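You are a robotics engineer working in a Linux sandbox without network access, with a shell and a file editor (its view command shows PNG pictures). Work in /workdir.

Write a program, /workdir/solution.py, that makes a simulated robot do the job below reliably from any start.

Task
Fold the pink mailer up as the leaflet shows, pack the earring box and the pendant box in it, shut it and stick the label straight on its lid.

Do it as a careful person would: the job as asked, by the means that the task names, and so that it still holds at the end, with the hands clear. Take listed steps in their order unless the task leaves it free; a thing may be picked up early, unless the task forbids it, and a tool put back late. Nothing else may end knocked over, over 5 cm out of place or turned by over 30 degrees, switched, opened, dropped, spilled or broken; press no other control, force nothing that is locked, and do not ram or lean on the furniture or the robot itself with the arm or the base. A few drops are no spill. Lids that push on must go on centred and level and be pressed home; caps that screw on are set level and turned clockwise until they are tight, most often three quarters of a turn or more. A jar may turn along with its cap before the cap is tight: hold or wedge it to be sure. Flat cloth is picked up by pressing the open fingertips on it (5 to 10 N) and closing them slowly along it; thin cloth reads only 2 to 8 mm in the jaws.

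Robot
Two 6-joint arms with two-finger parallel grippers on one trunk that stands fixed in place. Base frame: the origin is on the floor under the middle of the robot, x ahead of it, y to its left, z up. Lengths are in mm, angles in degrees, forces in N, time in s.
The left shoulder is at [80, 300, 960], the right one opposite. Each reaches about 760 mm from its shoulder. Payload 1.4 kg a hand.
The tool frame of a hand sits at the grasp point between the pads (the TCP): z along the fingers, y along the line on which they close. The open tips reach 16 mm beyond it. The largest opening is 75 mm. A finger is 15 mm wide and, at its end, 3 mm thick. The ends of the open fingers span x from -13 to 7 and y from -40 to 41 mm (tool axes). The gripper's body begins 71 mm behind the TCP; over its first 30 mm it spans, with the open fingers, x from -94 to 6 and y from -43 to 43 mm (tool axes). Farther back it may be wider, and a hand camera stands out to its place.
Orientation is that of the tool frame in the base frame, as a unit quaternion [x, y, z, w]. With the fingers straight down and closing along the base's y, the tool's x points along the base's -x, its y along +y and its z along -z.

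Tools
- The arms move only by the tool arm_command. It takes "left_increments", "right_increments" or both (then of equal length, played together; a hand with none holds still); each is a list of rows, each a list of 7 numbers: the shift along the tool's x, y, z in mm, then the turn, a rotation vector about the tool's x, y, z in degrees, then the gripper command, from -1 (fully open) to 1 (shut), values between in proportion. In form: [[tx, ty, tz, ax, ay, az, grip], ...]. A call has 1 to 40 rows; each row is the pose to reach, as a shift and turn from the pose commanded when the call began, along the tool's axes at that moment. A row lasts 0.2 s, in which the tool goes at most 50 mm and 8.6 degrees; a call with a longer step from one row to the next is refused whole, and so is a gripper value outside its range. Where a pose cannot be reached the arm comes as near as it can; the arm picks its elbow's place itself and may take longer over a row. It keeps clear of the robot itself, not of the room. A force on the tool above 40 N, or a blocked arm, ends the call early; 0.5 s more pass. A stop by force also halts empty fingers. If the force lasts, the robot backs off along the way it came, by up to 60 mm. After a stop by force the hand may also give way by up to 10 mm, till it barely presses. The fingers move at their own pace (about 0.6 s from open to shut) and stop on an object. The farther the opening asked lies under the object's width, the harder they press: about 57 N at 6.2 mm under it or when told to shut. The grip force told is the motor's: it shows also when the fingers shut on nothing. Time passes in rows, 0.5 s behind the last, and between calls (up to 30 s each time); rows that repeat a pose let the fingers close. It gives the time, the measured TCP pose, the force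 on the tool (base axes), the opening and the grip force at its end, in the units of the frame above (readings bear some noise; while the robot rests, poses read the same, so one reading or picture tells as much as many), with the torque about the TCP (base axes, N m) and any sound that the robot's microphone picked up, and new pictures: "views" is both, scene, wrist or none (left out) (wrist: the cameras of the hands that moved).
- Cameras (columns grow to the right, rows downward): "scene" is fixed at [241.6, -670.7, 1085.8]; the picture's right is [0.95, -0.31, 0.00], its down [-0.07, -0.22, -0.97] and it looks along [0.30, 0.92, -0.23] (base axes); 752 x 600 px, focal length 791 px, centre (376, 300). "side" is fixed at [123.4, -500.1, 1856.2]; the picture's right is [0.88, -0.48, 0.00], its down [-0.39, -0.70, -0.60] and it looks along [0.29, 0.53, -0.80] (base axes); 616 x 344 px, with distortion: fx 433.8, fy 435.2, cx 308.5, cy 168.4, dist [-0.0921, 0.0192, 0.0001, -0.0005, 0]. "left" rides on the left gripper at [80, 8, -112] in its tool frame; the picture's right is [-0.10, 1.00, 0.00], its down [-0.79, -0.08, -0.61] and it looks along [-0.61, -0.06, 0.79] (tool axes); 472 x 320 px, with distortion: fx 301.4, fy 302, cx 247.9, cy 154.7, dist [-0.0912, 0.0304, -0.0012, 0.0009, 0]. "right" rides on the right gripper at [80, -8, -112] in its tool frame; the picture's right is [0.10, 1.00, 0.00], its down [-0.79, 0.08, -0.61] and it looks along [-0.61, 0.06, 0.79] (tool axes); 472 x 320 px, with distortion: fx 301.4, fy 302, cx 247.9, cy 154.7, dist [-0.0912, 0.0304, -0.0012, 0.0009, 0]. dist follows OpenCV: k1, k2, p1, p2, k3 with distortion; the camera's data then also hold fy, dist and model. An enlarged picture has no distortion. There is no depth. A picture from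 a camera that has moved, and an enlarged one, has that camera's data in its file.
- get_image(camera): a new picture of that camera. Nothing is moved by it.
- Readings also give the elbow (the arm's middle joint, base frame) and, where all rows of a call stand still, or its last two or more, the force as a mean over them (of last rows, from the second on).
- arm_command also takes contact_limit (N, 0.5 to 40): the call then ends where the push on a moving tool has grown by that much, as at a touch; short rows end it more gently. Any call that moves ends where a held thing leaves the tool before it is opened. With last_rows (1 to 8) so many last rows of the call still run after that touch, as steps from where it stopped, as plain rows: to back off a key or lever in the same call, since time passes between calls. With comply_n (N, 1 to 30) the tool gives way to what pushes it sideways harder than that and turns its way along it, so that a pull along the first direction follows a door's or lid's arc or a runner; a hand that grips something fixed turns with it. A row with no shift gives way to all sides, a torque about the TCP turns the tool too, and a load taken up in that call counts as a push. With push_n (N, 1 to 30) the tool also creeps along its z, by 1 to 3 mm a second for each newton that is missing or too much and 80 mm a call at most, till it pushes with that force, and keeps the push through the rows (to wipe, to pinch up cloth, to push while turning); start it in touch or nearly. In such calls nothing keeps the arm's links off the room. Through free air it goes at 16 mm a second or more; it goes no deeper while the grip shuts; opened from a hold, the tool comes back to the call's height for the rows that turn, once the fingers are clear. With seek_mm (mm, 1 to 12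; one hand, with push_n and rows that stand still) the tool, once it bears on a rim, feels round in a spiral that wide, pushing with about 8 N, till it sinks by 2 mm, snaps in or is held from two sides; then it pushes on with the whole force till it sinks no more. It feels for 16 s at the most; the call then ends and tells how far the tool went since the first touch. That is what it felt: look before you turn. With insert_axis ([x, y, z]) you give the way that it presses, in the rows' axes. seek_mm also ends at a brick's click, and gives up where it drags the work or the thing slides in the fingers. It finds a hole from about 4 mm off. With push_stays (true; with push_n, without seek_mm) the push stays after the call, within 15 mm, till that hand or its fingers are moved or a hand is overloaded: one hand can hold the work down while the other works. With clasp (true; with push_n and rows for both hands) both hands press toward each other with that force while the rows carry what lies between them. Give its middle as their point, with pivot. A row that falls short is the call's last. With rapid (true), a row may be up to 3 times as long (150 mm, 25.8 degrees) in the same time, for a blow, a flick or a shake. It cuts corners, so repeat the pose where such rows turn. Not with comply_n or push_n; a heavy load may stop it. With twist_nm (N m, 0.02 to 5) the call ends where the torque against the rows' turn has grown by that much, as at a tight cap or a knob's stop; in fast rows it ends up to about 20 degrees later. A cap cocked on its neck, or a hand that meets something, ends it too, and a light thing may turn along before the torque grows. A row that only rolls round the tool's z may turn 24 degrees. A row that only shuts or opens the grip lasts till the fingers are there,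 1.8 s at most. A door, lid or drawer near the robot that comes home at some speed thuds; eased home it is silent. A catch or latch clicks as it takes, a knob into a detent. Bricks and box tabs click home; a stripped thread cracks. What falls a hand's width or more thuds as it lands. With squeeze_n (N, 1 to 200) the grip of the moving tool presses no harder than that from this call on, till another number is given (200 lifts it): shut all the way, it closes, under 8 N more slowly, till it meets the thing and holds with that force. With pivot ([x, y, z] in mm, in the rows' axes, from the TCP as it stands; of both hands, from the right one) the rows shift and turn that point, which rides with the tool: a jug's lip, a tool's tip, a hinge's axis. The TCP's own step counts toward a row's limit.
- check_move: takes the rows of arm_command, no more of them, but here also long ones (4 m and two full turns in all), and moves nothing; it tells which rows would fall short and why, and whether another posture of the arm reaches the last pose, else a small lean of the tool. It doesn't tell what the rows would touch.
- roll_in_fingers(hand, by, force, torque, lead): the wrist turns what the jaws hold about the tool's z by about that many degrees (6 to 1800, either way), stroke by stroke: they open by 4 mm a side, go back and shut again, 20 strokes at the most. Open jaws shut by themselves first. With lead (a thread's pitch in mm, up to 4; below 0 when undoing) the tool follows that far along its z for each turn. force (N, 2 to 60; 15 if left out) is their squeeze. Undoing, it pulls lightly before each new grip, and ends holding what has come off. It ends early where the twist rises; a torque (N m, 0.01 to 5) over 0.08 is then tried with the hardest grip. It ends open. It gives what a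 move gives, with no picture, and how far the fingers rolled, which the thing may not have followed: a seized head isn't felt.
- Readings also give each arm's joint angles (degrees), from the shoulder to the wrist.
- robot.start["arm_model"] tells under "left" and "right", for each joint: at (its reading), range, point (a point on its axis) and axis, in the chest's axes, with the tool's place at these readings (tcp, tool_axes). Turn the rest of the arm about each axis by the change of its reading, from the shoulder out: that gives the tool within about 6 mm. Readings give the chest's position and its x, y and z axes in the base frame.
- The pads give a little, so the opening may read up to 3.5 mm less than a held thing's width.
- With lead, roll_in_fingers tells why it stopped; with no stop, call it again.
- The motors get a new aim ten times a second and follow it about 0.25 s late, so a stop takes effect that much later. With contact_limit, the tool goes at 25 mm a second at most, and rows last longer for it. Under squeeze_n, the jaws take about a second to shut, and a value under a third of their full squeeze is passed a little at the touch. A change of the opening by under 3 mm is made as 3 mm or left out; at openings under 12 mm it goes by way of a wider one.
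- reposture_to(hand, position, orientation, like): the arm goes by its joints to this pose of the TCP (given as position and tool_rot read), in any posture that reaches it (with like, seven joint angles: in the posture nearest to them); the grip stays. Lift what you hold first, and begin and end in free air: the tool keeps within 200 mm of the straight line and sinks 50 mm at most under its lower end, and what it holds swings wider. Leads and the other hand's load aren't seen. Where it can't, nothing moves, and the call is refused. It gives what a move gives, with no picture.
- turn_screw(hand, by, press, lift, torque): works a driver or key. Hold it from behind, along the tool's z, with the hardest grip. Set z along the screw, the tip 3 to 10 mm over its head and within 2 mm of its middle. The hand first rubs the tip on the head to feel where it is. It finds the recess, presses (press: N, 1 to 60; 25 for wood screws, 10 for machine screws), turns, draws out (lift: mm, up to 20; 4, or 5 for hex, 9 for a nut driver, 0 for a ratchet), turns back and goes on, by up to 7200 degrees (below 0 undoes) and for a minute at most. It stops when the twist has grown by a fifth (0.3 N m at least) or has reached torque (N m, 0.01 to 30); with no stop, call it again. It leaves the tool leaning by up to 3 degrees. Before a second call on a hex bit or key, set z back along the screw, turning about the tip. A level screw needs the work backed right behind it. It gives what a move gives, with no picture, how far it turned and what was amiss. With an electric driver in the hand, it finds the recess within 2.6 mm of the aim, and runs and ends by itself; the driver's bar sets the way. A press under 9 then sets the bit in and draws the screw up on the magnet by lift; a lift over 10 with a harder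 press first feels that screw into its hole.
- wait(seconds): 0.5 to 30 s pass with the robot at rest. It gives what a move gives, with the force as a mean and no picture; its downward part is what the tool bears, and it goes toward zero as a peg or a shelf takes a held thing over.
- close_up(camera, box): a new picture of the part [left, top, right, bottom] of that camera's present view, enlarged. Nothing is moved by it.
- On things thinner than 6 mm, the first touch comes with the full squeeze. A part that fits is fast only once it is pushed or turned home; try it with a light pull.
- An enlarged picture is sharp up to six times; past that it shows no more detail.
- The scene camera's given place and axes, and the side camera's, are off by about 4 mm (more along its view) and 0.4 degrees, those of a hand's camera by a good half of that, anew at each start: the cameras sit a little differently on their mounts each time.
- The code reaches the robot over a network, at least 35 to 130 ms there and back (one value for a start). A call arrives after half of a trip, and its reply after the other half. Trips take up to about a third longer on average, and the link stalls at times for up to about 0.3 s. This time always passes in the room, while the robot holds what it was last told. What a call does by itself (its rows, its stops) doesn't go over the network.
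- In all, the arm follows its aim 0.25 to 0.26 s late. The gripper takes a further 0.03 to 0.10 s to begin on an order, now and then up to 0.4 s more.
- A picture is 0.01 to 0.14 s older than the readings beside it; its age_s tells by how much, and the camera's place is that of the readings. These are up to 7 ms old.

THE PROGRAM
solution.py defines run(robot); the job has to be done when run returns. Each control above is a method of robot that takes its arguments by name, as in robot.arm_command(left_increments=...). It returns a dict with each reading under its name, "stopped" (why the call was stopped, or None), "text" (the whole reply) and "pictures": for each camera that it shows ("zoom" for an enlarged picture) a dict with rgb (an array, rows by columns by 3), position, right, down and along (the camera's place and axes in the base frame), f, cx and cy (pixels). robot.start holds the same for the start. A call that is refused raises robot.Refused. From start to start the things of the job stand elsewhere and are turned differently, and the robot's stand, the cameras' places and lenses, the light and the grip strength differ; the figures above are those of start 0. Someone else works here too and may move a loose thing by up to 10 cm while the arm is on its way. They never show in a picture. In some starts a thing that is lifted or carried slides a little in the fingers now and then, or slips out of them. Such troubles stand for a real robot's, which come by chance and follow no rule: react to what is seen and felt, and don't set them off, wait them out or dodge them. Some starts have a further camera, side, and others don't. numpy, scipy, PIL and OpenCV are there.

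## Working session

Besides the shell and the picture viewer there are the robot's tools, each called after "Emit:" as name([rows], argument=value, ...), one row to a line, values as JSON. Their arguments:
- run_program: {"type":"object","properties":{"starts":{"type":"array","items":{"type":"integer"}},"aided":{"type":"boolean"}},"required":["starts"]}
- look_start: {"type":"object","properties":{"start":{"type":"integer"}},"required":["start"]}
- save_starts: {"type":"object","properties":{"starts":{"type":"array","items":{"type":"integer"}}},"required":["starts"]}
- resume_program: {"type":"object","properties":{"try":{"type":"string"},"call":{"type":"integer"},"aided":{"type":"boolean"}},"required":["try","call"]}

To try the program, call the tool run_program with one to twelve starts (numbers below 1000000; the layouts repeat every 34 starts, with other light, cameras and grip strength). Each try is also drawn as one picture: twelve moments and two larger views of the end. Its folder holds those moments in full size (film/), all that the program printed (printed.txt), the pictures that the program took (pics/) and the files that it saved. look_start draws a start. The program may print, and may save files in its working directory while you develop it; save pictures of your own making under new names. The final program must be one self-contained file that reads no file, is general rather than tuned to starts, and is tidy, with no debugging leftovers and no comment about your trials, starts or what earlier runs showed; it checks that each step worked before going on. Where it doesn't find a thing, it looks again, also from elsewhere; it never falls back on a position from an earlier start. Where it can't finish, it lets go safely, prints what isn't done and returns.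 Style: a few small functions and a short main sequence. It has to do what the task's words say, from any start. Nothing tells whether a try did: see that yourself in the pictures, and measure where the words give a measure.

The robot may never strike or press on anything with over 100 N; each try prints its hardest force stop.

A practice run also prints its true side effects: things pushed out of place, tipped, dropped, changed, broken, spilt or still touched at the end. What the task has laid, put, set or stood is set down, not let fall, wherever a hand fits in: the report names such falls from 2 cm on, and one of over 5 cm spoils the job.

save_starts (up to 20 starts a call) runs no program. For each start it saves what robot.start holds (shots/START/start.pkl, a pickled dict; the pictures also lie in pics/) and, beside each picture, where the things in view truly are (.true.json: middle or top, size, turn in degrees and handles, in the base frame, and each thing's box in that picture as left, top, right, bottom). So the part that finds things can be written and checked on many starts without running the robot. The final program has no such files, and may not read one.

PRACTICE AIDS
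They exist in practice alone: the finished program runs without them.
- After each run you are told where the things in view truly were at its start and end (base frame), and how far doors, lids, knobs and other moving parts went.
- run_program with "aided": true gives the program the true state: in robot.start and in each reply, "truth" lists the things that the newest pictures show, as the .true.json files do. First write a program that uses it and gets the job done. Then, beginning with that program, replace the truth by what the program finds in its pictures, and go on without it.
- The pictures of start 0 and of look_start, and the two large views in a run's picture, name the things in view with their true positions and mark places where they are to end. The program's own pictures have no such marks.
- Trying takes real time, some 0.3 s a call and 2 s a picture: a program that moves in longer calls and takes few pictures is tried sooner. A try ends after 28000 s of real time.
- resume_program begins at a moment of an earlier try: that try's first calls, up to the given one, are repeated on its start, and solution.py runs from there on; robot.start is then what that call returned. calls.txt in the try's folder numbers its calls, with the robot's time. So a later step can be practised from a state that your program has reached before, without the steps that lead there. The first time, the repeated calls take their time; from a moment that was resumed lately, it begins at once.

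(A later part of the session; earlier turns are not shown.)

```bash
cd /workdir && cat src/c_fold.py
```

```text
INNER = 1
FLIP = np.diag([1, -1, 1, 1])
LABEL_PLACE = pose((22, 0, 58))


def ahead(pitch, lean=0):
    return turn(Y, lean) @ pointing(90, pitch)


def spoke(angle):
    return np.array([np.cos(np.radians(angle)), 0, np.sin(np.radians(angle))])


def press(body, arm, frame, u, v, R, force):
    body.hop(arm, way(frame, (u, v, 12), R))
    body.go(arm, way(frame, (u, v, 1), R, speed=2.5), way(frame, (u, v, 1), R, push=-force * Z, speed=3))


def pinch(body, arm, grip, up=45, back=25):
    """Takes a standing wall between the fingers and shuts them on it."""
    body.hop(arm, grip.backed(up, back))
    body.go(arm, grip, *[replace(grip, opening=0, speed=4)] * 4)
    body.feel(arm, 0.5, 9)


def let_go(body, arm, up=55, back=25, opening=32):
    body.go(arm, arm.at.backed(0), *[replace(arm.at.backed(0), opening=opening, speed=4)] * 2)
    body.go(arm, arm.at.backed(up, back), squeeze_n=200)


def pry(body, arm, hinge, radius, pitch):
    """Lifts a flat flap by the friction of a fingertip on its edge and gets under it. The flap lies along the first axis of hinge."""
    R = ahead(pitch, -12)
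    body.hop(arm, way(hinge, (radius + 10, 0, 10), R))
    body.go(arm, way(hinge, (radius + 9, 0, 2), R, speed=3), way(hinge, (radius + 8, 0, -1), R, push=-3 * Z, speed=2.5),
            *[way(hinge, (radius - 2, 0, -1), R, push=(-5.5, 0, -3), speed=2)] * 2)
    body.note('edge', hinge, arm)
    body.go(arm, way(hinge, (radius - 2, 0, -1), R, push=(-3.5, 0, -3), speed=2),
            *(way(hinge, radius * spoke(a), ahead(pitch, min(-12, -4 - 0.65 * a)), push=-3.5 * spoke(a) + (a > 3) * spoke(a + 90), speed=3)
              for a in range(3, 40, 9)))
    body.note('pried', hinge, arm)
    body.expect(arm, 19, 'the ear slipped off the fingertip')
    body.go(arm, way(hinge, (radius + 18) * spoke(33), R, speed=6))
    R = ahead(pitch, 2)
    body.go(arm, way(hinge, (radius + 22) * spoke(25), R), way(hinge, (radius + 14, 0, 8), R),
            way(hinge, (radius + 11, 0, 2), R, speed=2.5), way(hinge, (radius - 2, 0, 2), R, push=-2.5 * X, speed=3))


def slip_under(body, arm, helper, hinge, under, width=162, angle=8, force=3, hold=5):
    """Gets a finger under a flat flap: the other hand rocks the mailer up about its edge, width behind the hinge, and down again."""
    edge, held = hinge @ pose(-width * X), helper.at
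    body.hop(arm, under.carried(pose(30 * hinge[:3, 0]), speed=None))
    body.go(helper, held.carried(edge @ pose(R=turn(Y, -angle)) @ inverse(edge), push=-force * Z, speed=3))
    body.go(arm, under)
    body.go(helper, replace(held, push=-hold * Z, speed=3))
    body.note('under', hinge, arm)


def crease(body, arm, hinge, radius, pitch, seconds, effort):
    """From under a flap, turns it right over and presses it flat, so that it springs back to upright."""
    body.go(arm, *(way(hinge, radius * spoke(a) - 10 * spoke(max(a, 90)), ahead(pitch, a / 8), speed=4 + a / 40,
                       push=-np.clip(5 - a / 15, 0, 2.5) * spoke(a) + (0.5 + effort * a / 160) * spoke(a + 90)) for a in np.linspace(20, 160, 13)))
    R = ahead(pitch, 20)
    body.go(arm, way(hinge, (14 - radius, 0, 4), R, push=-6 * Z, speed=3))
    body.note('flat', hinge, arm)
    body.wait(seconds)
    body.go(arm, *(way(hinge, (radius - 8) * spoke(a), R, speed=8) for a in (150, 120, 90)), way(hinge, (radius + 10) * spoke(65), R, speed=8))


def pinch_fold(body, arm, hinge, start, pitch):
    """Leads a flap round its upright hinge with one finger and pinches it flat. It turns from the first axis to the second."""
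    def at(x, y, opening, speed=8):
        return way(hinge, (x, y, 0), pointing(180, pitch), opening, finger=-1, speed=speed)
    body.hop(arm, at(*start, 0, None))
    body.go(arm, at(32, -21, 0), at(35, 6, 20), at(22, 26, 40), at(2, 33, 46), at(-16, 29, 40))
    body.go(arm, at(-24, 15, 22), *[at(-26, 0, 0)] * 3)
    body.note('flat %.1f' % arm.width)
    body.go(arm, at(-22, 21, 26), at(-3, 31, 42), at(22, 26, 50))
    body.go(arm, arm.at.above(110))


def on_back_ear(frame, angle, point, R, opening, **more):
    """A grip on a back ear, with the back wall at an angle."""
    return way(frame, np.array([77.5, 51, 1]) + turn(X, angle) @ (0, *point), R, opening, **more)


def on_front_wall(frame):
    return way(frame, (50, -50, 40), pointing(180, 45), 34)


def on_side_wall(frame, pitch=45):
    return way(frame, (78.4, 25 * np.tan(np.radians(pitch)) - 50, 33), ahead(pitch), 36)


def crease_back_ear(body, mailer, side, pitch, across, facing, heading, v, slant):
    arm, helper = body.pair(side)
    frame = own(mailer, arm) @ np.diag([across, 1, 1, 1])
    hinge = frame @ pose((78.4, 70, 0)) @ np.diag([1, facing, 1, 1])
    press(body, helper, frame, -50, v, pointing(heading, slant), 15)
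    pry(body, arm, hinge, 47.1, pitch)
    crease(body, arm, hinge, 47.1, max(pitch, 30), 0.5, 0.7)
    body.park(arm, mailer)
    return {('back ear', side * across): 90}


def crease_other_back_ear(body, mailer, side):
    arm, helper = body.pair(side)
    hinge = own(mailer, arm) @ pose((78.4, 74, 0))
    pinch(body, helper, on_front_wall(own(mailer, helper)))
    slip_under(body, arm, helper, hinge, way(hinge, (38, 0, 6), ahead(35, 15), speed=6))
    crease(body, arm, hinge, 47.1, 35, 0.5, 0.7)
    body.park(arm, mailer)
    let_go(body, helper)
    return {('back ear', side): 90}


def crease_front_wall(body, mailer, side, pitch):
    """The other hand holds the standing back ear so low and so far forward that its fingertips also keep the floor down."""
    arm, helper = body.pair(side)
    hinge = own(mailer, arm) @ pose((30, -51, 0), turn(Z, -90)) @ FLIP
    grip = way(own(mailer, helper), (77.5, 38 + pitch / 4.5, 1), ahead(pitch), 26, push=-3 * Z, speed=2.5)
    body.hop(helper, grip.backed(10))
    body.go(helper, grip, *[replace(grip, opening=0)] * 4)
    body.note('held %.1f' % helper.width, own(mailer, helper), helper)
    body.feel(helper, 0.5, 9)
    slip_under(body, arm, helper, hinge, way(hinge, (48, 0, 7), ahead(32, 15), speed=6), 314, 7, 0, 11)
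    crease(body, arm, hinge, 57.3, 32, 4, 2)
    body.park(arm, mailer)
    let_go(body, helper)
    return {'front': 92, ('front ear', 1): -40, ('front ear', -1): -40}


def fold_front_ear(body, mailer, side):
    arm, helper = body.pair(side)
    pinch(body, helper, on_front_wall(own(mailer, helper)))
    pinch_fold(body, arm, own(mailer, arm) @ pose((78.4, -51, 25)), (14, -44), 45)
    let_go(body, helper)
    return {('front ear', side): 90}


def raise_back_wall(body, mailer, side):
    """Turns the back wall up by one ear and then the other, and locks it with a side wall."""
    first, second = body.pair(side)
    for arm, point, angles, pitch in ((first, (25, 14), (0, 48), 8), (second, (16, 24), (48, 92), -42)):
        frame = own(mailer, arm)
        pinch(body, arm, on_back_ear(frame, angles[0], point, ahead(pitch + angles[0]), 34))
        if arm is second:
            let_go(body, first)
            body.park(first, mailer)
        body.go(arm, *(on_back_ear(frame, a, point, ahead(pitch + a), 0, speed=5) for a in np.linspace(*angles, 5)[1:]))
    body.go(second, on_back_ear(frame, 86, point, ahead(pitch + 86), 0, speed=5))
    body.note('back up')
    return {'back': 88, **roll_side_wall(body, mailer, side)}


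def roll_other_wall(body, mailer, side):
    helper = body.pair(side)[1]
    pinch(body, helper, on_side_wall(own(mailer, helper), 40))
    return roll_side_wall(body, mailer, side)


def roll_side_wall(body, mailer, side):
    """With the mailer in the other hand, lifts a side wall, rolls it over the ears and seats its tab."""
    arm, helper = body.pair(side)
    hinge = own(mailer, arm) @ pose(80.8 * X)

    def at(u, z, lean, opening, speed=6, **more):
        return way(hinge, (u, 0, z), ahead(40, lean), opening, INNER, speed=speed, **more)
    slip_under(body, arm, helper, hinge, at(111, 8, 22, 0))
    body.go(arm, at(108, 24, 22, 0), at(98, 44, 22, 0), at(81, 63, 22, 0), at(56, 79, 22, 0), at(13, 89, 22, 25), at(-26, 83, 22, 48),
            at(-43, 62, 20, 52), at(-39, 38, 15, 46))
    body.note('roll')
    body.go(helper, helper.at.backed(0))
    body.go(arm, at(-33, 22, 5, 40), at(-24, 12, 0, 30, 4), at(-24, 12, 0, 30))
    clicks = body.clicks
    for _ in range(3):
        body.go(arm, at(-6, 14, 0, 9, 3), *[at(-2.4, 14, 0, 0)] * 4)
        body.note('pinched %.1f' % arm.width)
        body.go(arm, *[at(-2.4, 14, 0, 0)] * 3, at(-2.4, 8, 0, 0, 1, push=-6 * Z), squeeze_n=2)
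        body.go(arm, *[at(-2.4, 8, 0, 0)] * 3, squeeze_n=200)
        body.note('seated %.1f' % arm.width)
        body.go(arm, *[at(-22, 12, 0, 30, 4)] * 3)
        if body.clicks > clicks:
            break
    body.go(arm, at(-22, 70, 0, 32))
    let_go(body, helper)
    return {('wall', side): 90}


def lid_frame(mailer, angle=0):
    """The lid's hinge, with the third axis along the lid and the second out of its outer face."""
    return mailer @ pose((0, 52, 59), turn(X, angle))


def tuck_frame(mailer, lid, angle):
    return lid_frame(mailer, lid) @ pose(99.6 * Z, turn(X, angle))


def fold_wing(body, mailer, side):
    arm, helper = body.pair(side)
    hinge = lid_frame(own(mailer, arm)) @ pose((72.5, 0, 62)) @ FLIP
    body.hop(arm, way(hinge, (90, -25, 0), pointing(180, 55)))
    pinch(body, helper, way(lid_frame(own(mailer, helper)), (42, 0, 83), pointing(180, 53), 60), 5, 95)
    pinch_fold(body, arm, hinge, (70, -25), 55)
    let_go(body, helper, 5, 95)
    return {('wing', side): 90, 'lid': 0}


def bend_tuck(body, mailer, side):
    """Creases the tuck flap and the lid only so far that both keep their spring."""
    arm, helper = body.pair(side)

    def at(lid, angle, back=0, down=0, opening=0):
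        grip = way(tuck_frame(own(mailer, arm), lid, angle), (48, 0, 30), pointing(180, 50), opening, speed=5)
        return replace(grip, push=mailer[:3, :3] @ (0, back, -down))
    body.hop(arm, at(-3, 0, opening=60).backed(5, 60))
    pinch(body, helper, on_front_wall(own(mailer, helper)))
    body.go(helper, replace(helper.at, push=-7 * Z))
    pinch(body, arm, at(-3, 0, opening=60), 5, 60)
    body.go(arm, at(-20, 20, 3.4, 1), at(-32, 55, 3.4, 2), at(-42, 102, 3.3, 3))
    body.note('tuck bent')
    body.go(arm, at(-20, 70, 0.5, 0.5), at(-3, 62, -1), at(14, 54, -1.2), at(-4, 58))
    let_go(body, arm, 0, 50, 24)
    body.park(arm, mailer)
    let_go(body, helper, 30, 50)
    return {'tuck': 50, 'lid': 0}


def shut_lid(body, mailer, side):
    """Shuts the lid with the fingers astride its front crease: one bends the tuck flap, the other leads the lid.

    Till the flap is bent, the other hand bars the way of a wing, so that the lid cannot run ahead."""
    arm, helper = body.pair(side)

    def astride(front, rear, force, speed=4):
        lean = np.degrees(np.arctan2(*np.subtract(rear, front)[:0:-1]))
        return way(own(mailer, arm), front, turn(X, lean) @ pointing(180, 54), np.linalg.norm(np.subtract(rear, front)), 1, -force * Z, speed)

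    def at(lid, angle, on_tuck, on_lid, clear=0, force=3.3, speed=4):
        return astride(apply(tuck_frame(pose(), lid, angle), (0, 1, on_tuck)), apply(lid_frame(pose(), lid), (0, 1 + clear, on_lid)), force, speed)
    bar = way(lid_frame(own(mailer, helper), 22), (52, -58, 42), pointing(180, 54))
    body.hop(helper, bar.backed(0, 50))
    body.go(helper, bar)
    body.hop(arm, at(-9, 50, 44, 116, 19, 0, None), 205)
    for stage in ((6, 60, 42, 96, 14, 0.8), (16, 76, 39, 82, 8, 1.2), (20, 96, 37, 72, 6, 2.3), (23, 109, 37, 64, 3, 2.8)):
        body.go(arm, at(*stage))
        body.note(stage[:2], tuck_truth(arm), arm)
    body.go(helper, bar.backed(0, 80))
    for stage in ((40, 111, 35, 59), (55, 115, 33, 56), (70, 114, 28, 54), (80, 107, 18, 52)):
        body.go(arm, at(*stage))
        body.note(stage[:2], tuck_truth(arm), arm)
    body.go(arm, astride((0, -52, 76), (0, -5, 67), 3.3))
    body.go(arm, astride((0, -55, 66), (0, -12, 59), 4), astride((0, -45, 62), (0, -30, 59), 5))
    body.note('shut')
    body.go(arm, arm.at.backed(0), replace(arm.at.backed(12), speed=4))
    let_go(body, arm, 10, 100, 70)
    return {'lid': 93, 'tuck': 85}


def on_box(frame, height, R, opening, **more):
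    return way(frame, (0, 2, height + abs(R[2, 1]) * max(opening, 48) / 2), R, opening, **more)


def pick_box(body, frame, R):
    body.hop(body.left, on_box(frame, 35, R, 75), 80)
    body.go(body.left, on_box(frame, 8, R, 75, speed=5), on_box(frame, 3, R, 75, speed=2.5), *[on_box(frame, 3, R, 0, speed=8)] * 3, squeeze_n=25)
    body.go(body.left, on_box(frame, 28, R, 0, speed=8))
    body.note('box %.1f' % body.left.width)
    body.feel(body.left, 43, 53)


def set_box_down(body, frame, R):
    body.go(body.left, on_box(frame, 28, R, 0, speed=8))
    body.note('box %.1f' % body.left.width)
    body.feel(body.left, 43, 53)
    body.go(body.left, on_box(frame, 4, R, 0, speed=2.5, push=-2 * Z), *[on_box(frame, 4, R, 58, speed=20)] * 4)
    body.go(body.left, body.left.at.above(80), squeeze_n=200)


PACKING = ahead(33)


def put_box_in(body, mailer, side):
    place, R = pose((33 * side, 3, 4), turn(Y, -9 * side)), PACKING
    body.hop(body.left, on_box(mailer @ pose((-170, -15, 0)) @ place, 85, R, 0), 85)
    body.go(body.left, on_box(mailer @ pose((0, -12, 0)) @ place, 85, R, 0), on_box(mailer @ place, 70, R, 0))
    set_box_down(body, mailer @ place, R)


def on_label(frame, grip, v, z, pitch, opening, **more):
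    """The fingers lie in the label's plane with the axes grip, and are then tipped down to a pitch."""
    return way(frame, (9.5 * grip[0, 0], v, z), turn(X, pitch - 90) @ grip, opening, **more)


def peel_label(body, label, grip, pitch):
    arm = body.right
    body.hop(arm, on_label(label, grip, -56, 4, pitch, 28), 100)
    body.go(arm, on_label(label, grip, -25, 1, pitch, 28, speed=5))
    body.go(arm, *[on_label(label, grip, -25, 1, pitch, 0, speed=4)] * 4)
    body.go(arm, on_label(label, grip, -22, 20, pitch, 0, speed=3), on_label(label, grip, -12, 70, pitch, 0, speed=5))
    body.note('peeled %.1f' % arm.width)


def stick_label(body, mailer, grip):
    """Lays the label on the lid from its far end, and holds it there with the other hand while the fingers draw out."""
    arm, helper, place = body.right, body.left, mailer @ LABEL_PLACE
    body.hop(arm, on_label(place, grip, -11, 80, 50, 0), 137)
    body.go(arm, on_label(place, grip, -6, 51, 50, 0), on_label(place, grip, -6, 44, 50, 0, speed=2))
    body.go(arm, *(on_label(place, grip, 39 - 63 * spoke(a)[0], 62 * spoke(a)[2], 50 + (45 - a) / 8, 0, speed=3) for a in (35, 25, 15, 5)))
    for v in (30, 12):
        press(body, helper, place, 0, v, pointing(-10, 62), 10)
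    body.go(arm, *[on_label(place, grip, -21, 8, 50, 12, speed=4)] * 3)
    body.go(arm, *(on_label(place, grip, v, z, 35, 12, speed=2) for v, z in ((-31, 9), (-65, 9), (-69, 30))))
    body.park(helper, mailer)
    press(body, arm, place, 0, -30, pointing(110, 25), 6)
```

```bash
cd /workdir && cat src/d_plan.py src/e_job.py src/dev2.py
```

```text
ORIGIN = lying(0, 0, 0)
FINGER_BALLS = [(x, side * y, z, r, side) for side in (1, -1) for x, y, z, r in ((1, 0, 11, 5), (-4, 3, -22, 10), (-30, 3, -25, 10))]
HAND_BALLS = np.array(FINGER_BALLS + [(x, y, -72, 27, 0) for x in (-20, -72) for y in (20, -20)]
                      + [(88, 0, -122, 16, 0), (45, 0, -124, 10, 0), (-44, 0, -125, 32, 0), (*WRIST, 33, 0)])
RADII = np.r_[HAND_BALLS[:, 3], 32, 32, 32, 38, 33]


class Rehearsal(Body):
    """Stands in for the body, and notes where an action takes each hand and which waypoints fall together."""

    def __init__(self, body, action, *arguments):
        self.left, self.right = self.arms = [copy(arm) for arm in body.arms]
        self.ways, self.busy, self.meetings, self.clicks = {arm: [] for arm in self.arms}, set(), [], 0
        self.result = action(self, *arguments)

    def go(self, arm, *ways, **options):
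        self.busy.add(arm)
        for arm.at in ways:
            self.ways[arm].append(arm.at)
            if len(self.busy) == 2:
                self.meetings.append([len(noted) - 1 for noted in self.ways.values()])

    def hop(self, arm, end, height=110):
        self.go(arm, end.above(height), end)

    def park(self, arm, mailer):
        self.busy.discard(arm)

    def wait(self, *arguments):
        pass

    feel = expect = wait
    note = wait


def shortfall(room, wanted):
    return (1 - room / wanted).clip(0) ** 2


def motions(places):
    """The motions that take a thing from the origin to places (x, y, yaw)."""
    return np.array([lying(*place, -TABLE) for place in places])


def opened(mask, shape):
    return cv2.morphologyEx(np.uint8(mask), cv2.MORPH_OPEN, np.ones(shape)) > 0


def look_up(grid, points):
    cells = np.rint((points - GRID[0, 0])[..., :grid.ndim] / CELL).astype(int)
    return grid[tuple(np.moveaxis(cells.clip(0, np.subtract(grid.shape, 1)), -1, 0))]


class Room:
    """The table's front edge and how high the things on the table stand."""

    def __init__(self, views, mailer, boxes, label):
        rough, x = share(views, 'plain') < 0.45, GRID[:, :1, 0]
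        self.edge = x[(rough[:, 40:-40].mean(1, keepdims=True) > 0.7) & (x < mailer.frame[0, 3])].max(initial=0) - CELL
        rough &= (off_blank(mailer.frame, GRID) > 12) & (x > self.edge + 15)
        for thing, margin in [(box, 18) for box in boxes] + [(label, 35)]:
            rough &= outside(thing.faces[:1] + np.multiply.outer([[0], [margin]], X), GRID) > margin
        behind_boards = np.maximum.accumulate(opened(ndimage.maximum_filter1d(rough & (x > self.edge + 100), 5, 0, origin=2), (1, 25)), 0).cumsum(0)
        self.heights = np.max([18 * rough, 90 * opened(rough, (10, 10)), (2.2 * CELL * behind_boards).clip(0, 220),
                               66 * (outside(label.faces, GRID) < 10), 125 * (GRID[..., 0] < 168)], 0)
        self.furnish(boxes)

    def furnish(self, boxes):
        """Reckons the distance to the nearest obstacle, along the table and through the air."""
        heights = np.max([self.heights] + [22 * (outside(box.faces[:1], GRID) < 4) for box in boxes], 0)
        self.ground = CELL * signed_distance((heights > 0) & (GRID[..., 0] > self.edge) | (GRID[..., 0] < self.edge - 50)) + 4
        solid = np.arange(0, 280, CELL) < np.maximum(heights, GRID[..., 0] < self.edge)[..., None]
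        self.air = CELL * np.float32(signed_distance(solid)) + 4

    def crowding(self, thing, moves):
        """How much a thing would crowd its neighbours or the table's edge after each motion; from 1 on it touches."""
        shape = thing.shape()
        points = rim_points(shape, 12) * (1, 1, 0)
        points = points[np.unique(points // 12, axis=0, return_index=True)[1]]
        points = points[outside(shape[:1] if thing.size else shape, points * 1.03) > 0]
        rim, floor = ((moves[:, :3, :3] @ p.T + moves[:, :3, 3:]).swapaxes(1, 2) for p in (points, shape[0]))
        return shortfall(look_up(self.ground, rim).min(1), 12) + shortfall(floor[..., 0].min(1) - self.edge + 35, 50)

    def strain(self, rehearsal, moves):
        """How near an action comes, after each motion, to joint limits, obstacles and the other arm; from 1 on it fails."""
        strain, bulks, fingers = np.zeros(len(moves)), [], len(FINGER_BALLS)
        for arm, ways in rehearsal.ways.items():
            if ways:
                joints, margin = arm.solve(moves[:, None] @ np.array([w.tool for w in ways]))
                hands = np.array([apply(w.tool, HAND_BALLS[:, :3] + np.outer(HAND_BALLS[:, 4], Y) * w.opening / 2) for w in ways])
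                balls = np.concatenate([hands @ moves[:, None, :3, :3].swapaxes(2, 3) + moves[:, None, None, :3, 3], arm.forearm(joints)], 2)
                strain += shortfall(margin.min(1) - 1, 5) + shortfall((look_up(self.air, balls) - RADII).min((1, 2)), 14)
                WHY.append((arm.name[0], margin.min(1), (look_up(self.air, balls) - RADII).min((1, 2))))
                bulks.append(balls[:, :, fingers:])
        if rehearsal.meetings:
            a, b = (bulk[:, index] for bulk, index in zip(bulks, np.transpose(rehearsal.meetings)))
            squares = (a * a).sum(-1)[..., None] + (b * b).sum(-1)[..., None, :] - 2 * a @ b.swapaxes(2, 3)
            strain += shortfall((np.sqrt(squares.min(1)) - RADII[fingers:] - RADII[fingers:, None]).min((1, 2)), 30)
            WHY.append(('a', (np.sqrt(squares.min(1)) - RADII[fingers:] - RADII[fingers:, None]).min((1, 2))))
        return strain


def handles(mailer):
    """The ways to grip the mailer at the origin, as side of the hand and waypoint: by a side wall or else by a back ear."""
    def standing(name):
        return [(side, ORIGIN @ np.diag([side, 1, 1, 1])) for side in (1, -1) if mailer.angles.get((name, side), 0) > 60]
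    return ([(side, on_side_wall(frame, pitch)) for side, frame in standing('wall') for pitch in (45, 33)]
            or [(side, on_back_ear(frame, 0, (22 + facing * (pitch - 20) / 3, 10), pointing(90 * facing, pitch), 46))
                for (_, frame), side, facing, pitch in product(standing('back ear'), (1, -1), (1, -1), (20, 42))])


def take(body, side, grip):
    pinch(body, body.pair(side)[0], grip)


class Routes:
    """The places to which the mailer can be slid over the table, with changes of grip."""

    def __init__(self, body, room, mailer):
        here, self.handles = place_of(mailer.frame), handles(mailer)
        askew = round(((90 - here[2]) % 360 - 180) / 5)
        cells = np.array(list(product(range(-16, 17), range(-24, 25), range(min(0, askew - 8), max(0, askew + 8) + 1))))
        places = here + cells * (15, 15, 5)
        near = (abs(places[:, :2] - (435, 30)) < np.maximum((150, 200), abs(here[:2] - (435, 30)) + 20)).all(1)
        crowding = room.crowding(mailer, motions(places[near]))
        free = crowding < max(0.8, room.crowding(mailer, motions([here]))[0] + 0.3)
        cells, places, crowding = cells[near][free], places[near][free], crowding[free]
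        moves = motions(places)
        strains = np.array([room.strain(Rehearsal(body, take, *handle), moves) for handle in self.handles])
        self.handle, node = np.nonzero(strains < 0.8)
        cells, self.places, toll = cells[node], places[node], 1 + 20 * (strains + crowding)[self.handle, node]
        a, b = cKDTree(np.c_[cells, 1.25 * np.eye(len(strains))[self.handle]]).query_pairs(1.8, output_type='ndarray').T
        lengths = np.linalg.norm(cells[a] - cells[b], axis=1) + 12 * (self.handle[a] != self.handle[b])
        graph = sparse.csr_matrix((lengths * (toll[a] + toll[b]) / 2, (a, b)), (len(node),) * 2)
        self.costs, self.previous, _ = dijkstra(graph, False, np.flatnonzero(~cells.any(1)), return_predecessors=True, min_only=True)
        self.costs += 2 * abs(cells[:, 2] - askew) + abs(self.places[:, 1]) / 12
        order = np.argsort(self.costs)
        goals = order[np.unique(node[order], return_index=True)[1]]
        self.goals = thinned(goals[np.isfinite(self.costs[goals]) & (abs(cells[goals, 2] - askew) <= 8)], 1200)

    def first_leg(self, goal):
        """The grip with which the route to a goal begins, and the places that it goes through in that grip."""
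        route = [goal]
        while self.previous[route[0]] >= 0:
            route.insert(0, self.previous[route[0]])
        handle = self.handle[route[0]]
        return self.handles[handle], self.places[list(takewhile(lambda node: self.handle[node] == handle, route))]


WIDE_VIEWS = [((380, 270, 250), (75, 0, 0)), ((330, 400, 260), (80, 8, 0)), ((130, 400, 260), (100, 10, 0)), ((150, 270, 200), (100, -8, 0))]
NEAR_VIEWS = [((100, -100, 110), (130, 5, 70)), ((140, -140, 130), (120, 45, 85)), ((60, -260, 180), (145, 35, 80)),
              ((130, -120, 160), (75, -5, -25)), ((150, -50, 120), (170, 5, 20)), ((300, -170, 120), (190, 45, 70)),
              ((290, -10, 110), (170, 30, -15)), ((190, -50, 110), (110, 45, -70)), ((150, 40, 110), (140, 45, -75)),
              ((130, 30, 170), (135, 15, -85)), ((150, -130, 110), (100, 20, 0))]
ROOM_FRAME = lying(0, 0, -90)
SIDES = [(1,), (-1,)]
UNMOVED = np.eye(4)[None]
TRIES = 6


@dataclass(eq=False)
class Step:
    """An action on the mailer, the variants of its arguments, what has to be fetched for it and how else than by its creases it is checked."""
    name: str
    action: callable
    variants: list
    fetch: callable = None
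    check: callable = None
    in_place: bool = False
    needs: callable = any
    begun: bool = False


class Job:
    def __init__(self, robot):
        self.body = Body(robot)
        self.cameras = [Camera(arm.name, arm) for arm in self.body.arms] + [Camera('scene')]
        self.mailer = Thing('pink mailer', 'pink')
        self.boxes = [Thing('pendant box', 'purple', (48, 75, 18)), Thing('earring box', 'black', (50, 50, 18))]
        self.label = Thing('label', 'white', (60, 80, 0), 62)
        self.folds = {}

    def pictures(self, cameras):
        return [View(camera, self.body.robot.get_image(camera=camera.name)['pictures'][camera.name]) for camera in cameras]

    def tour(self, frame=ROOM_FRAME, stops=WIDE_VIEWS):
        views = []
        for point, angles in stops:
            self.body.together(frame, point, pointing(*angles))
            views += self.pictures(self.cameras[:2] if views else self.cameras)
        return views

    def survey(self):
        """Finds the things and the free table, and measures the arms' errors against the flat blank."""
        views = self.tour()
        for camera in self.cameras:
            learn_camera(camera, views)
        self.mailer.spot(views)
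        views += self.tour(lying(*np.clip(apply(self.mailer.frame, 50 * Y)[:2], (410, -50), (480, 50)), -90), NEAR_VIEWS)
        self.mailer.frame, explained = calibrate(views, self.mailer.frame)
        for arm in self.body.arms:
            arm.start_afresh(0)
        if explained < 0.75:
            raise Mishap('the views of the mailer do not agree')
        for thing in self.boxes + [self.label]:
            thing.spot(views)
            if not thing.fit([view for view in views if view.camera is self.cameras[thing is self.label]]):
                raise Mishap(f'the {thing.name} is not clear to see')
        self.room = Room(views, self.mailer, self.boxes, self.label)

    def look(self):
        """Parks the hands and finds the mailer anew, with the creases that were last worked on."""
        for arm in self.body.arms:
            self.body.park(arm, self.mailer.frame)
        if not (self.mailer.follow(self.pictures(self.cameras), self.folds) or self.mailer.follow(self.tour(), self.folds)):
            raise Mishap('the mailer is not clear to see')
        self.folds = {}
        compare(self)

    def view_from(self, arm, waypoint):
        self.body.hop(arm, waypoint)
        return self.pictures([camera for camera in self.cameras if camera.arm is arm])

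    def view_of(self, thing, arm, aside=-70):
        """A hand's picture of a thing from above, with the fingers beside it."""
        place = thing.frame[:2, 3] - arm.points[0, :2]
        reach = np.clip(np.linalg.norm(place) - 35, 230, 480)
        frame = lying(*arm.points[0, :2], np.degrees(np.arctan2(place[1], place[0])))
        return self.view_from(arm, way(frame, (reach, aside * arm.side, 80 + thing.height), pointing(0, (reach - 230) / 11)))

    def look_at(self, thing, arm):
        """Finds a thing anew with a hand's camera. If it is gone, it is first sought from all round."""
        for attempt, aside in enumerate((-70, -70, 70)):
            if attempt:
                thing.spot(self.tour())
            if thing.follow(self.view_of(thing, arm, aside)):
                return
        raise Mishap(f'the {thing.name} is not clear to see')

    def easiest(self, action, variants):
        """The least strain of an action at a fixed place, and the first variant of its arguments that has about that."""
        strains = np.array([self.room.strain(Rehearsal(self.body, action, *variant), UNMOVED)[0] for variant in variants])
        return strains.min(), variants[np.argmax(strains < strains.min() + 0.14)]

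    def has(self, folds):
        return all(self.mailer.angles.get(crease, 0) >= angle for crease, angle in folds.items() if angle > 0)

    def open_variants(self, step):
        """The variants of a step that are still to do, each with its rehearsal."""
        rehearsals = [(variant, Rehearsal(self.body, step.action, ORIGIN, *variant)) for variant in step.variants]
        done = [not step.check and self.has(rehearsal.result) for _, rehearsal in rehearsals]
        return [] if step.needs(done) else [pair for pair, is_done in zip(rehearsals, done) if not is_done]

    def strain(self, steps, places):
        moves = motions(places)
        return self.room.crowding(self.mailer, moves) + sum(
            np.min([self.room.strain(rehearsal, moves) for _, rehearsal in self.open_variants(step)] or [0], 0) for step in steps)

    def make_room(self, steps):
        """Slides the mailer, if the first steps are awkward where it lies, to where as many as possible are easy."""
        due = steps[:1] + list(takewhile(lambda step: step.in_place, steps[1:]))
        for _ in range(5):
            here = self.strain(due, [place_of(self.mailer.frame)])[0]
            if here < 0.2:
                return
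            routes = Routes(self.body, self.room, self.mailer)
            strains = self.strain(due, routes.places[routes.goals]) if len(routes.goals) else np.array([here])
            note(f'room here {here:.2f} best {strains.min():.2f} of {len(strains)}')
            if strains.min() > here - 0.15:
                return
            goals = routes.goals[strains < strains.min() + 0.05]
            for step in steps[len(due):]:
                easy = self.strain([step], routes.places[goals]) < 0.1
                if not easy.any():
                    break
                goals = goals[easy]
            self.slide(*routes.first_leg(goals[routes.costs[goals].argmin()]))

    def slide(self, handle, places):
        (arm, other), moves = self.body.pair(handle[0]), motions(places)
        note(f'slide {arm.name} {places[0].round()} {places[-1].round()}')
        self.body.hop(other, way(own(ROOM_FRAME, other), (430, 300, 200), pointing(90, 15)))
        pinch(self.body, arm, handle[1].carried(moves[0]))
        for part in np.array_split(moves, len(moves) // 4 + 1):
            self.body.go(arm, *(handle[1].backed(1.5).carried(move, opening=0, speed=10) for move in part))
            self.mailer.frame = part[-1] @ ORIGIN
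            self.body.feel(arm, 0.5, 9)
        let_go(self.body, arm)
        self.body.park(arm, self.mailer.frame)
        self.look()

    def do(self, steps):
        """Does the first of the steps, unless it is done already, and checks it."""
        step = steps[0]
        if self.is_done(step):
            return
        if handles(self.mailer) and not step.in_place:
            self.make_room(steps)
        variants = [(self.mailer.frame, *variant) for variant, _ in self.open_variants(step)]
        strain, arguments = self.easiest(step.action, variants)
        note(f'{step.name} {strain:.2f} {[a for a in arguments if np.ndim(a) == 0]}')
        if strain > 1.5:
            raise Mishap('there is no room for it')
        if step.fetch:
            step.fetch(arguments[-1])
        step.begun, self.folds = True, Rehearsal(self.body, step.action, *arguments).result or {}
        step.variants = step.variants[1:] + step.variants[:1]
        step.action(self.body, *arguments)
        if not step.in_place:
            self.look()
        if not self.is_done(step):
            raise Mishap('the pictures do not show it done')

    def is_done(self, step):
        return step.begun and step.check() if step.check else not self.open_variants(step)

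    def best_grasp(self, box, axes=((PACKING, 0),)):
        self.room.furnish([other for other in self.boxes if other is not box])
        turns = range(0, 360, 90 if box.size[0] == box.size[1] else 180)
        return self.easiest(pick_box, [(box.frame @ pose(R=turn(Z, yaw + skew)), R) for R, skew in axes for yaw in turns])

    def put_aside(self, box):
        """Sets a box down where it is clear of the blank and can be taken for packing, unless it lies so already."""
        def unfitness(places):
            moves = motions(places)
            clear = np.min([off_blank(blank, moves[:, :3, 3]) for blank in blanks], 0) - max(box.size) / 2
            return self.room.strain(Rehearsal(self.body, pick_box, ORIGIN, PACKING), moves) + self.room.crowding(box, moves) + shortfall(clear, 90)
        middle, work = pose(50 * Y), lying(max(400, self.room.edge + 130), 20, -90)
        blanks = [between(self.mailer.frame @ middle, work @ middle, t) @ inverse(middle) for t in np.linspace(0, 1, 5)]
        here = unfitness([place_of(self.best_grasp(box)[1][0])])[0]
        if here < 0.3:
            return
        self.look_at(box, self.body.left)
        strain, (source, held) = self.best_grasp(box, [(ahead(pitch, lean), skew) for lean, skew, pitch in sorted(
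            product((0, 10, -10), (0, 14, -14, 26, -26), (20, 35, 48)), key=lambda v: abs(v[0]) + abs(v[1]) ** 2 / 24 + v[2] / 9)])
        places = np.array(list(product(range(int(self.room.edge) + 55, 640, 20), range(140, 520, 20), range(-150, -20, 20))))
        costs = unfitness(places) + self.room.strain(Rehearsal(self.body, pick_box, ORIGIN, held), motions(places))
        costs += np.linalg.norm(places[:, :2] - source[:2, 3], axis=1) / 2000 + abs(places[:, 2] - place_of(source)[2]) / 3000
        note(f'aside {box.name} here {here:.2f} grasp {strain:.2f} best {costs.min():.2f} {places[costs.argmin()]}')
        if costs.min() < here:
            pick_box(self.body, source, held)
            box.frame = lying(*places[costs.argmin()])
            set_box_down(self.body, box.frame, held)

    def fetch_box(self, box, _):
        self.look_at(box, self.body.left)
        if self.best_grasp(box)[0] > 0.8:
            self.put_aside(box)
            self.look_at(box, self.body.left)
        pick_box(self.body, *self.best_grasp(box)[1])

    def is_packed(self, box):
        views = self.view_from(self.body.left, way(self.mailer.frame, (0, -35, 100), ahead(25)))
        inside = outside(self.mailer.faces[:1], GRID) < -5
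        packed = share(views, box.colour, box.size[2])[inside].sum() * CELL ** 2 > 0.4 * box.size[0] * box.size[1]
        note(f'inside {share(views, box.colour, box.size[2])[inside].sum() * CELL ** 2 / box.size[0] / box.size[1]:.2f} black {share(views, "black", 18)[inside].sum() / 100:.2f}')
        self.body.park(self.body.left, self.mailer.frame)
        if packed:
            self.boxes.remove(box)
        self.room.furnish(self.boxes)
        return packed

    def is_shut(self):
        return abs(self.mailer.seen['back'] + self.mailer.seen['lid'] - 180) < 10 and self.mailer.seen['tuck'] > 60

    def is_labelled(self):
        place = self.mailer.frame @ LABEL_PLACE
        label = replace(self.label, frame=place, height=LABEL_PLACE[2, 3])
        found = label.fit(self.view_of(label, self.body.right))
        self.body.park(self.body.right, self.mailer.frame)
        note(f'label seen {found} {place_of(inverse(place) @ label.frame).round(1)}')
        compare(self)
        return found and np.less(apart(place, label.frame), (25, 10)).all()

    def peeling(self, grip):
        self.label.frame = self.label.frame @ pose(R=turn(Z, 180 * (self.label.frame[0, 1] < 0)))
        return self.easiest(peel_label, [(self.label.frame, grip, pitch) for pitch in (60, 66, 52, 45, 36)])

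    def fetch_label(self, grip):
        self.look_at(self.label, self.body.right)
        peel_label(self.body, *self.peeling(grip)[1])
        if self.label.fit(self.pictures(self.cameras[1:2])):
            raise Mishap('the label is still on its stand')

    def label_grips(self):
        grips = [pointing(90 + heading, 90, roll) for heading in (0, -15, 15, -30, 30) for roll in (-90, 90)]
        strains = np.array([self.peeling(grip)[0] for grip in grips])
        return [(grip,) for grip, strain in zip(grips, strains) if strain < strains.min() + 0.15]

    def back_off(self):
        """Lets go of whatever the fingers hold and draws them out."""
        for arm in self.body.arms:
            let_go(self.body, arm, 30 * (arm.at.point[2] < TABLE + 130), 30, np.clip(arm.width + 12, 30, 75))

    def insist(self, name, action, *arguments):
        for attempt in range(TRIES):
            try:
                if attempt and action != self.survey:
                    self.back_off()
                    self.look()
                return action(*arguments)
            except Mishap as mishap:
                print(f'{name}: {mishap}')
        raise Mishap(name)


def first_step():
    return Step('crease a back ear', crease_back_ear, [
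        (side, pitch, across, facing, heading, *hold) for hold, pitch, heading, facing, across, side
        in product(((36, 42), (104, 49)), (22, 32, 42), (25, -20, 70, -65, 110, -110, -140), (1, -1), (1, -1), (1, -1))])


def plan_steps(job):
    flat_side = -1 if job.has({('back ear', 1): 90}) else 1
    return [Step('stand the front wall up', crease_front_wall, [(flat_side, pitch) for pitch in (15, 27)]),
            *[Step('fold a front ear in', fold_front_ear, [side]) for side in SIDES],
            Step('crease the other back ear', crease_other_back_ear, [(flat_side,)]),
            Step('stand the back wall up and roll a side wall', raise_back_wall, SIDES[::-1]),
            Step('roll the other side wall', roll_other_wall, SIDES, needs=all),
            *[Step(f'pack the {box.name}', put_box_in, [side], partial(job.fetch_box, box), partial(job.is_packed, box))
              for box, side in zip(job.boxes, SIDES)],
            *[Step('fold a lid wing', fold_wing, [side]) for side in SIDES],
            Step('fold the tuck flap', bend_tuck, SIDES[::-1]),
            Step('shut the lid', shut_lid, SIDES, check=job.is_shut),
            Step('stick the label on', stick_label, job.label_grips(), job.fetch_label, job.is_labelled, in_place=True)]


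def clear_table(job):
    for box in sorted(job.boxes, key=lambda box: job.best_grasp(box)[0]):
        job.insist(f'put the {box.name} aside', job.put_aside, box)
    job.room.furnish(job.boxes)
    job.look()
    job.insist('crease a back ear', job.do, [first_step()])


import pickle,base64,zlib,time,sys
np.set_printoptions(precision=2,suppress=True,linewidth=200)
LOG=[];TRUTH={};WHY=[];JOB=[];CHECK={};GAUGE=[];LAST={};DRY=False;OUT=[]
class Spy:
    def __init__(s,r):
        s.r=r;s.start=r.start;s.Refused=r.Refused;s.n=CALL0;s.note('start',{},r.start)
    def note(s,name,kw,r):
        for t in r.get('truth',[]): TRUTH[t['name'].replace('pink mailer ','')]=t
        LOG.append(dict(r,call=name,kw=kw,n=s.n,state=[[np.asarray(x).tolist() for x in(a.aim,a.trend,a.goal,a.offsets,a.at.point,a.at.R,a.at.opening,a.at.tip,a.at.push,a.base)] for j in JOB for a in j.body.arms]))
        for k in r:
            if 'out of reach' in k: note(f'SHORT {k[:5]} {r[k]}')
            if not k.startswith(('left_','right_','chest','time_s','text','stopped','pictures','truth','taken','arm_model','stops so','left hand out','right hand out','left joints','right joints')) and 'times;' not in k: note(f'!! {k} {r[k]}')
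    def __getattr__(s,name):
        def f(**kw):
            r=getattr(s.r,name)(**kw);s.n+=1;s.note(name,kw,r);return r
        return f
SHORT={'front wall':('F','front'),'back wall':('B','back'),'lid':('Lid','lid'),'tuck flap':('Tk','tuck')}
for w,sd in(('left',-1),('right',1)):
    for a,b,c in(('front ear','FE','front ear'),('back ear','BE','back ear'),('outer wall','O','wall'),('wall top','T','rim'),('inner wall','I','lining'),('lid wing','W','wing')): SHORT[f'{w} {a}']=(w[0]+b,(c,sd))
def true_frame(n='pink mailer'):
    m=TRUTH[n];F=lying(*m['centre'][:2],m['yaw']);return GAUGE[0]@F if GAUGE else F
def tuck_truth(arm):
    if DRY or 'tuck flap' not in TRUTH or 'lid' not in TRUTH: return np.eye(4)
    return own(true_frame(),arm)@pose((0,51,.75),turn(X,TRUTH.get('back wall',{'now':90})['now']-90))@pose((0,0,58.4),turn(X,TRUTH['lid']['now']))@pose((0,0,99.6),turn(X,TRUTH['tuck flap']['now']))
def brief():
    now={s:f"{TRUTH[n]['now']:.0f}" for n,(s,_) in SHORT.items() if n in TRUTH and abs(TRUTH[n]['now']-float(LAST.get(s,0)))>2.5}
    if 'pink mailer' in TRUTH and GAUGE and (p:=place_of(true_frame())) is not None and abs(p-LAST.get('p',0)).max()>2.5: LAST['p']=p;now['M']='%.0f,%.0f,%.0f'%tuple(p)
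    LAST.update(now);return ' '.join(k+v for k,v in now.items())
def note(text,frame=None,arm=None):
    if text=='SNAP': JOB[0].pictures(JOB[0].cameras)
    OUT.append(f"{LOG[-1]['n']} {text} {'' if arm is None else apply(np.linalg.inv(frame),arm.fingertip).round(1)} {brief()}")
    if DRY: sys.stdout.write(OUT[-1]+'\n')
    elif 'FH' in globals(): open('notes.txt','a').write(OUT[-1]+'\n')
print=note
Body.note=lambda s,*a:DRY or note(*a)
def compare(job):
    if DRY: return
    if 'pink mailer' not in TRUTH: return note(f"at {place_of(job.mailer.frame).round()} "+' '.join(f"{s}{job.mailer.seen[c]:.0f}" for s,c in SHORT.values() if c in job.mailer.seen))
    e=place_of(inverse(true_frame())@job.mailer.frame)
    if 'label' in TRUTH and abs((p:=place_of(inverse(true_frame()@LABEL_PLACE)@true_frame('label')))[:2]).max()<70: note(f"label {p.round(1)} z{TRUTH['label']['centre'][2]}")
    note(f"err {e.round(1)} "+' '.join(f"{s}~{job.mailer.seen.get(c,0):.0f}/{TRUTH[n]['now']:.0f}" for n,(s,c) in SHORT.items() if n in TRUTH and s[1:] not in('T','I') and abs(job.mailer.seen.get(c,0)-TRUTH[n]['now'])>(25 if 'E' in s else 7)))
def unreachable(arm,end,joints,miss):
    if 'unreach' not in OUT[-1]: note(f'unreachable {arm.name} {end.point.round()} {joints.round()} {miss:.0f}')
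def state(job):
    return dict(cams=[(c.error,c.grey,c.gripper) for c in job.cameras],things=[(t.frame,dict(t.angles)) for t in[job.mailer,job.label]+job.boxes],names=[b.name for b in job.boxes],room=(job.room.edge,np.uint8(job.room.heights)),gauge=list(GAUGE))
def restore(job,s):
    for a,x in zip(job.body.arms,s['arms']):
        x=[np.array(v) for v in x];a.aim,a.trend,a.goal,a.offsets=x[:4];a.at=Way(x[4],x[5],float(x[6]),x[7],x[8]);a.base=x[9]
    for c,x in zip(job.cameras,s['cams']): c.error,c.grey,c.gripper=x
    job.boxes=[b for b in job.boxes if b.name in s.get('names',b.name)]
    for t,x in zip([job.mailer,job.label]+job.boxes,s['things']): t.frame,t.angles=x
    job.room=Room.__new__(Room);job.room.edge,job.room.heights=s['room'];job.room.furnish(job.boxes);GAUGE[:]=s['gauge']
def run(robot):
    import faulthandler;global FH;FH=open('fault.txt','w');faulthandler.enable(FH)
    robot=Spy(robot);job=Job(robot);JOB[:]=[job];boxes=list(job.boxes);k=-1;note('go')
    try:
        if STATE:
            s=pickle.loads(zlib.decompress(base64.b64decode(STATE)));restore(job,s);k=s['step'];job.mailer.frame=true_frame() if s['stale'] else job.mailer.frame
        else:
            job.insist('survey',job.survey)
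            if 'pink mailer' in TRUTH: GAUGE[:]=[job.mailer.frame@inverse(true_frame())]
        if k<0 and STOP>=0: CHECK[robot.n]=dict(state(job),step=-1);clear_table(job);k=0
        if 'trial' in globals() or STOP<0: return STOP<0 or trial(job)
        left,job.boxes=job.boxes,boxes;steps=plan_steps(job);job.boxes=left
        for k in range(k,min(STOP,len(steps))):
            CHECK[robot.n]=dict(state(job),step=k);WHY.clear();job.insist(steps[k].name,job.do,steps[k:])
        note('DONE')
    except Mishap as m: note(f'GAVE UP {m}')
    finally:
        if not DRY:
            pickle.dump(LOG,open('log.pkl','wb'));pickle.dump(CHECK,open('check.pkl','wb'));open('notes.txt','w').write('\n'.join(OUT)+'\n');sys.stdout.write(OUT[-1]+'\n')
```

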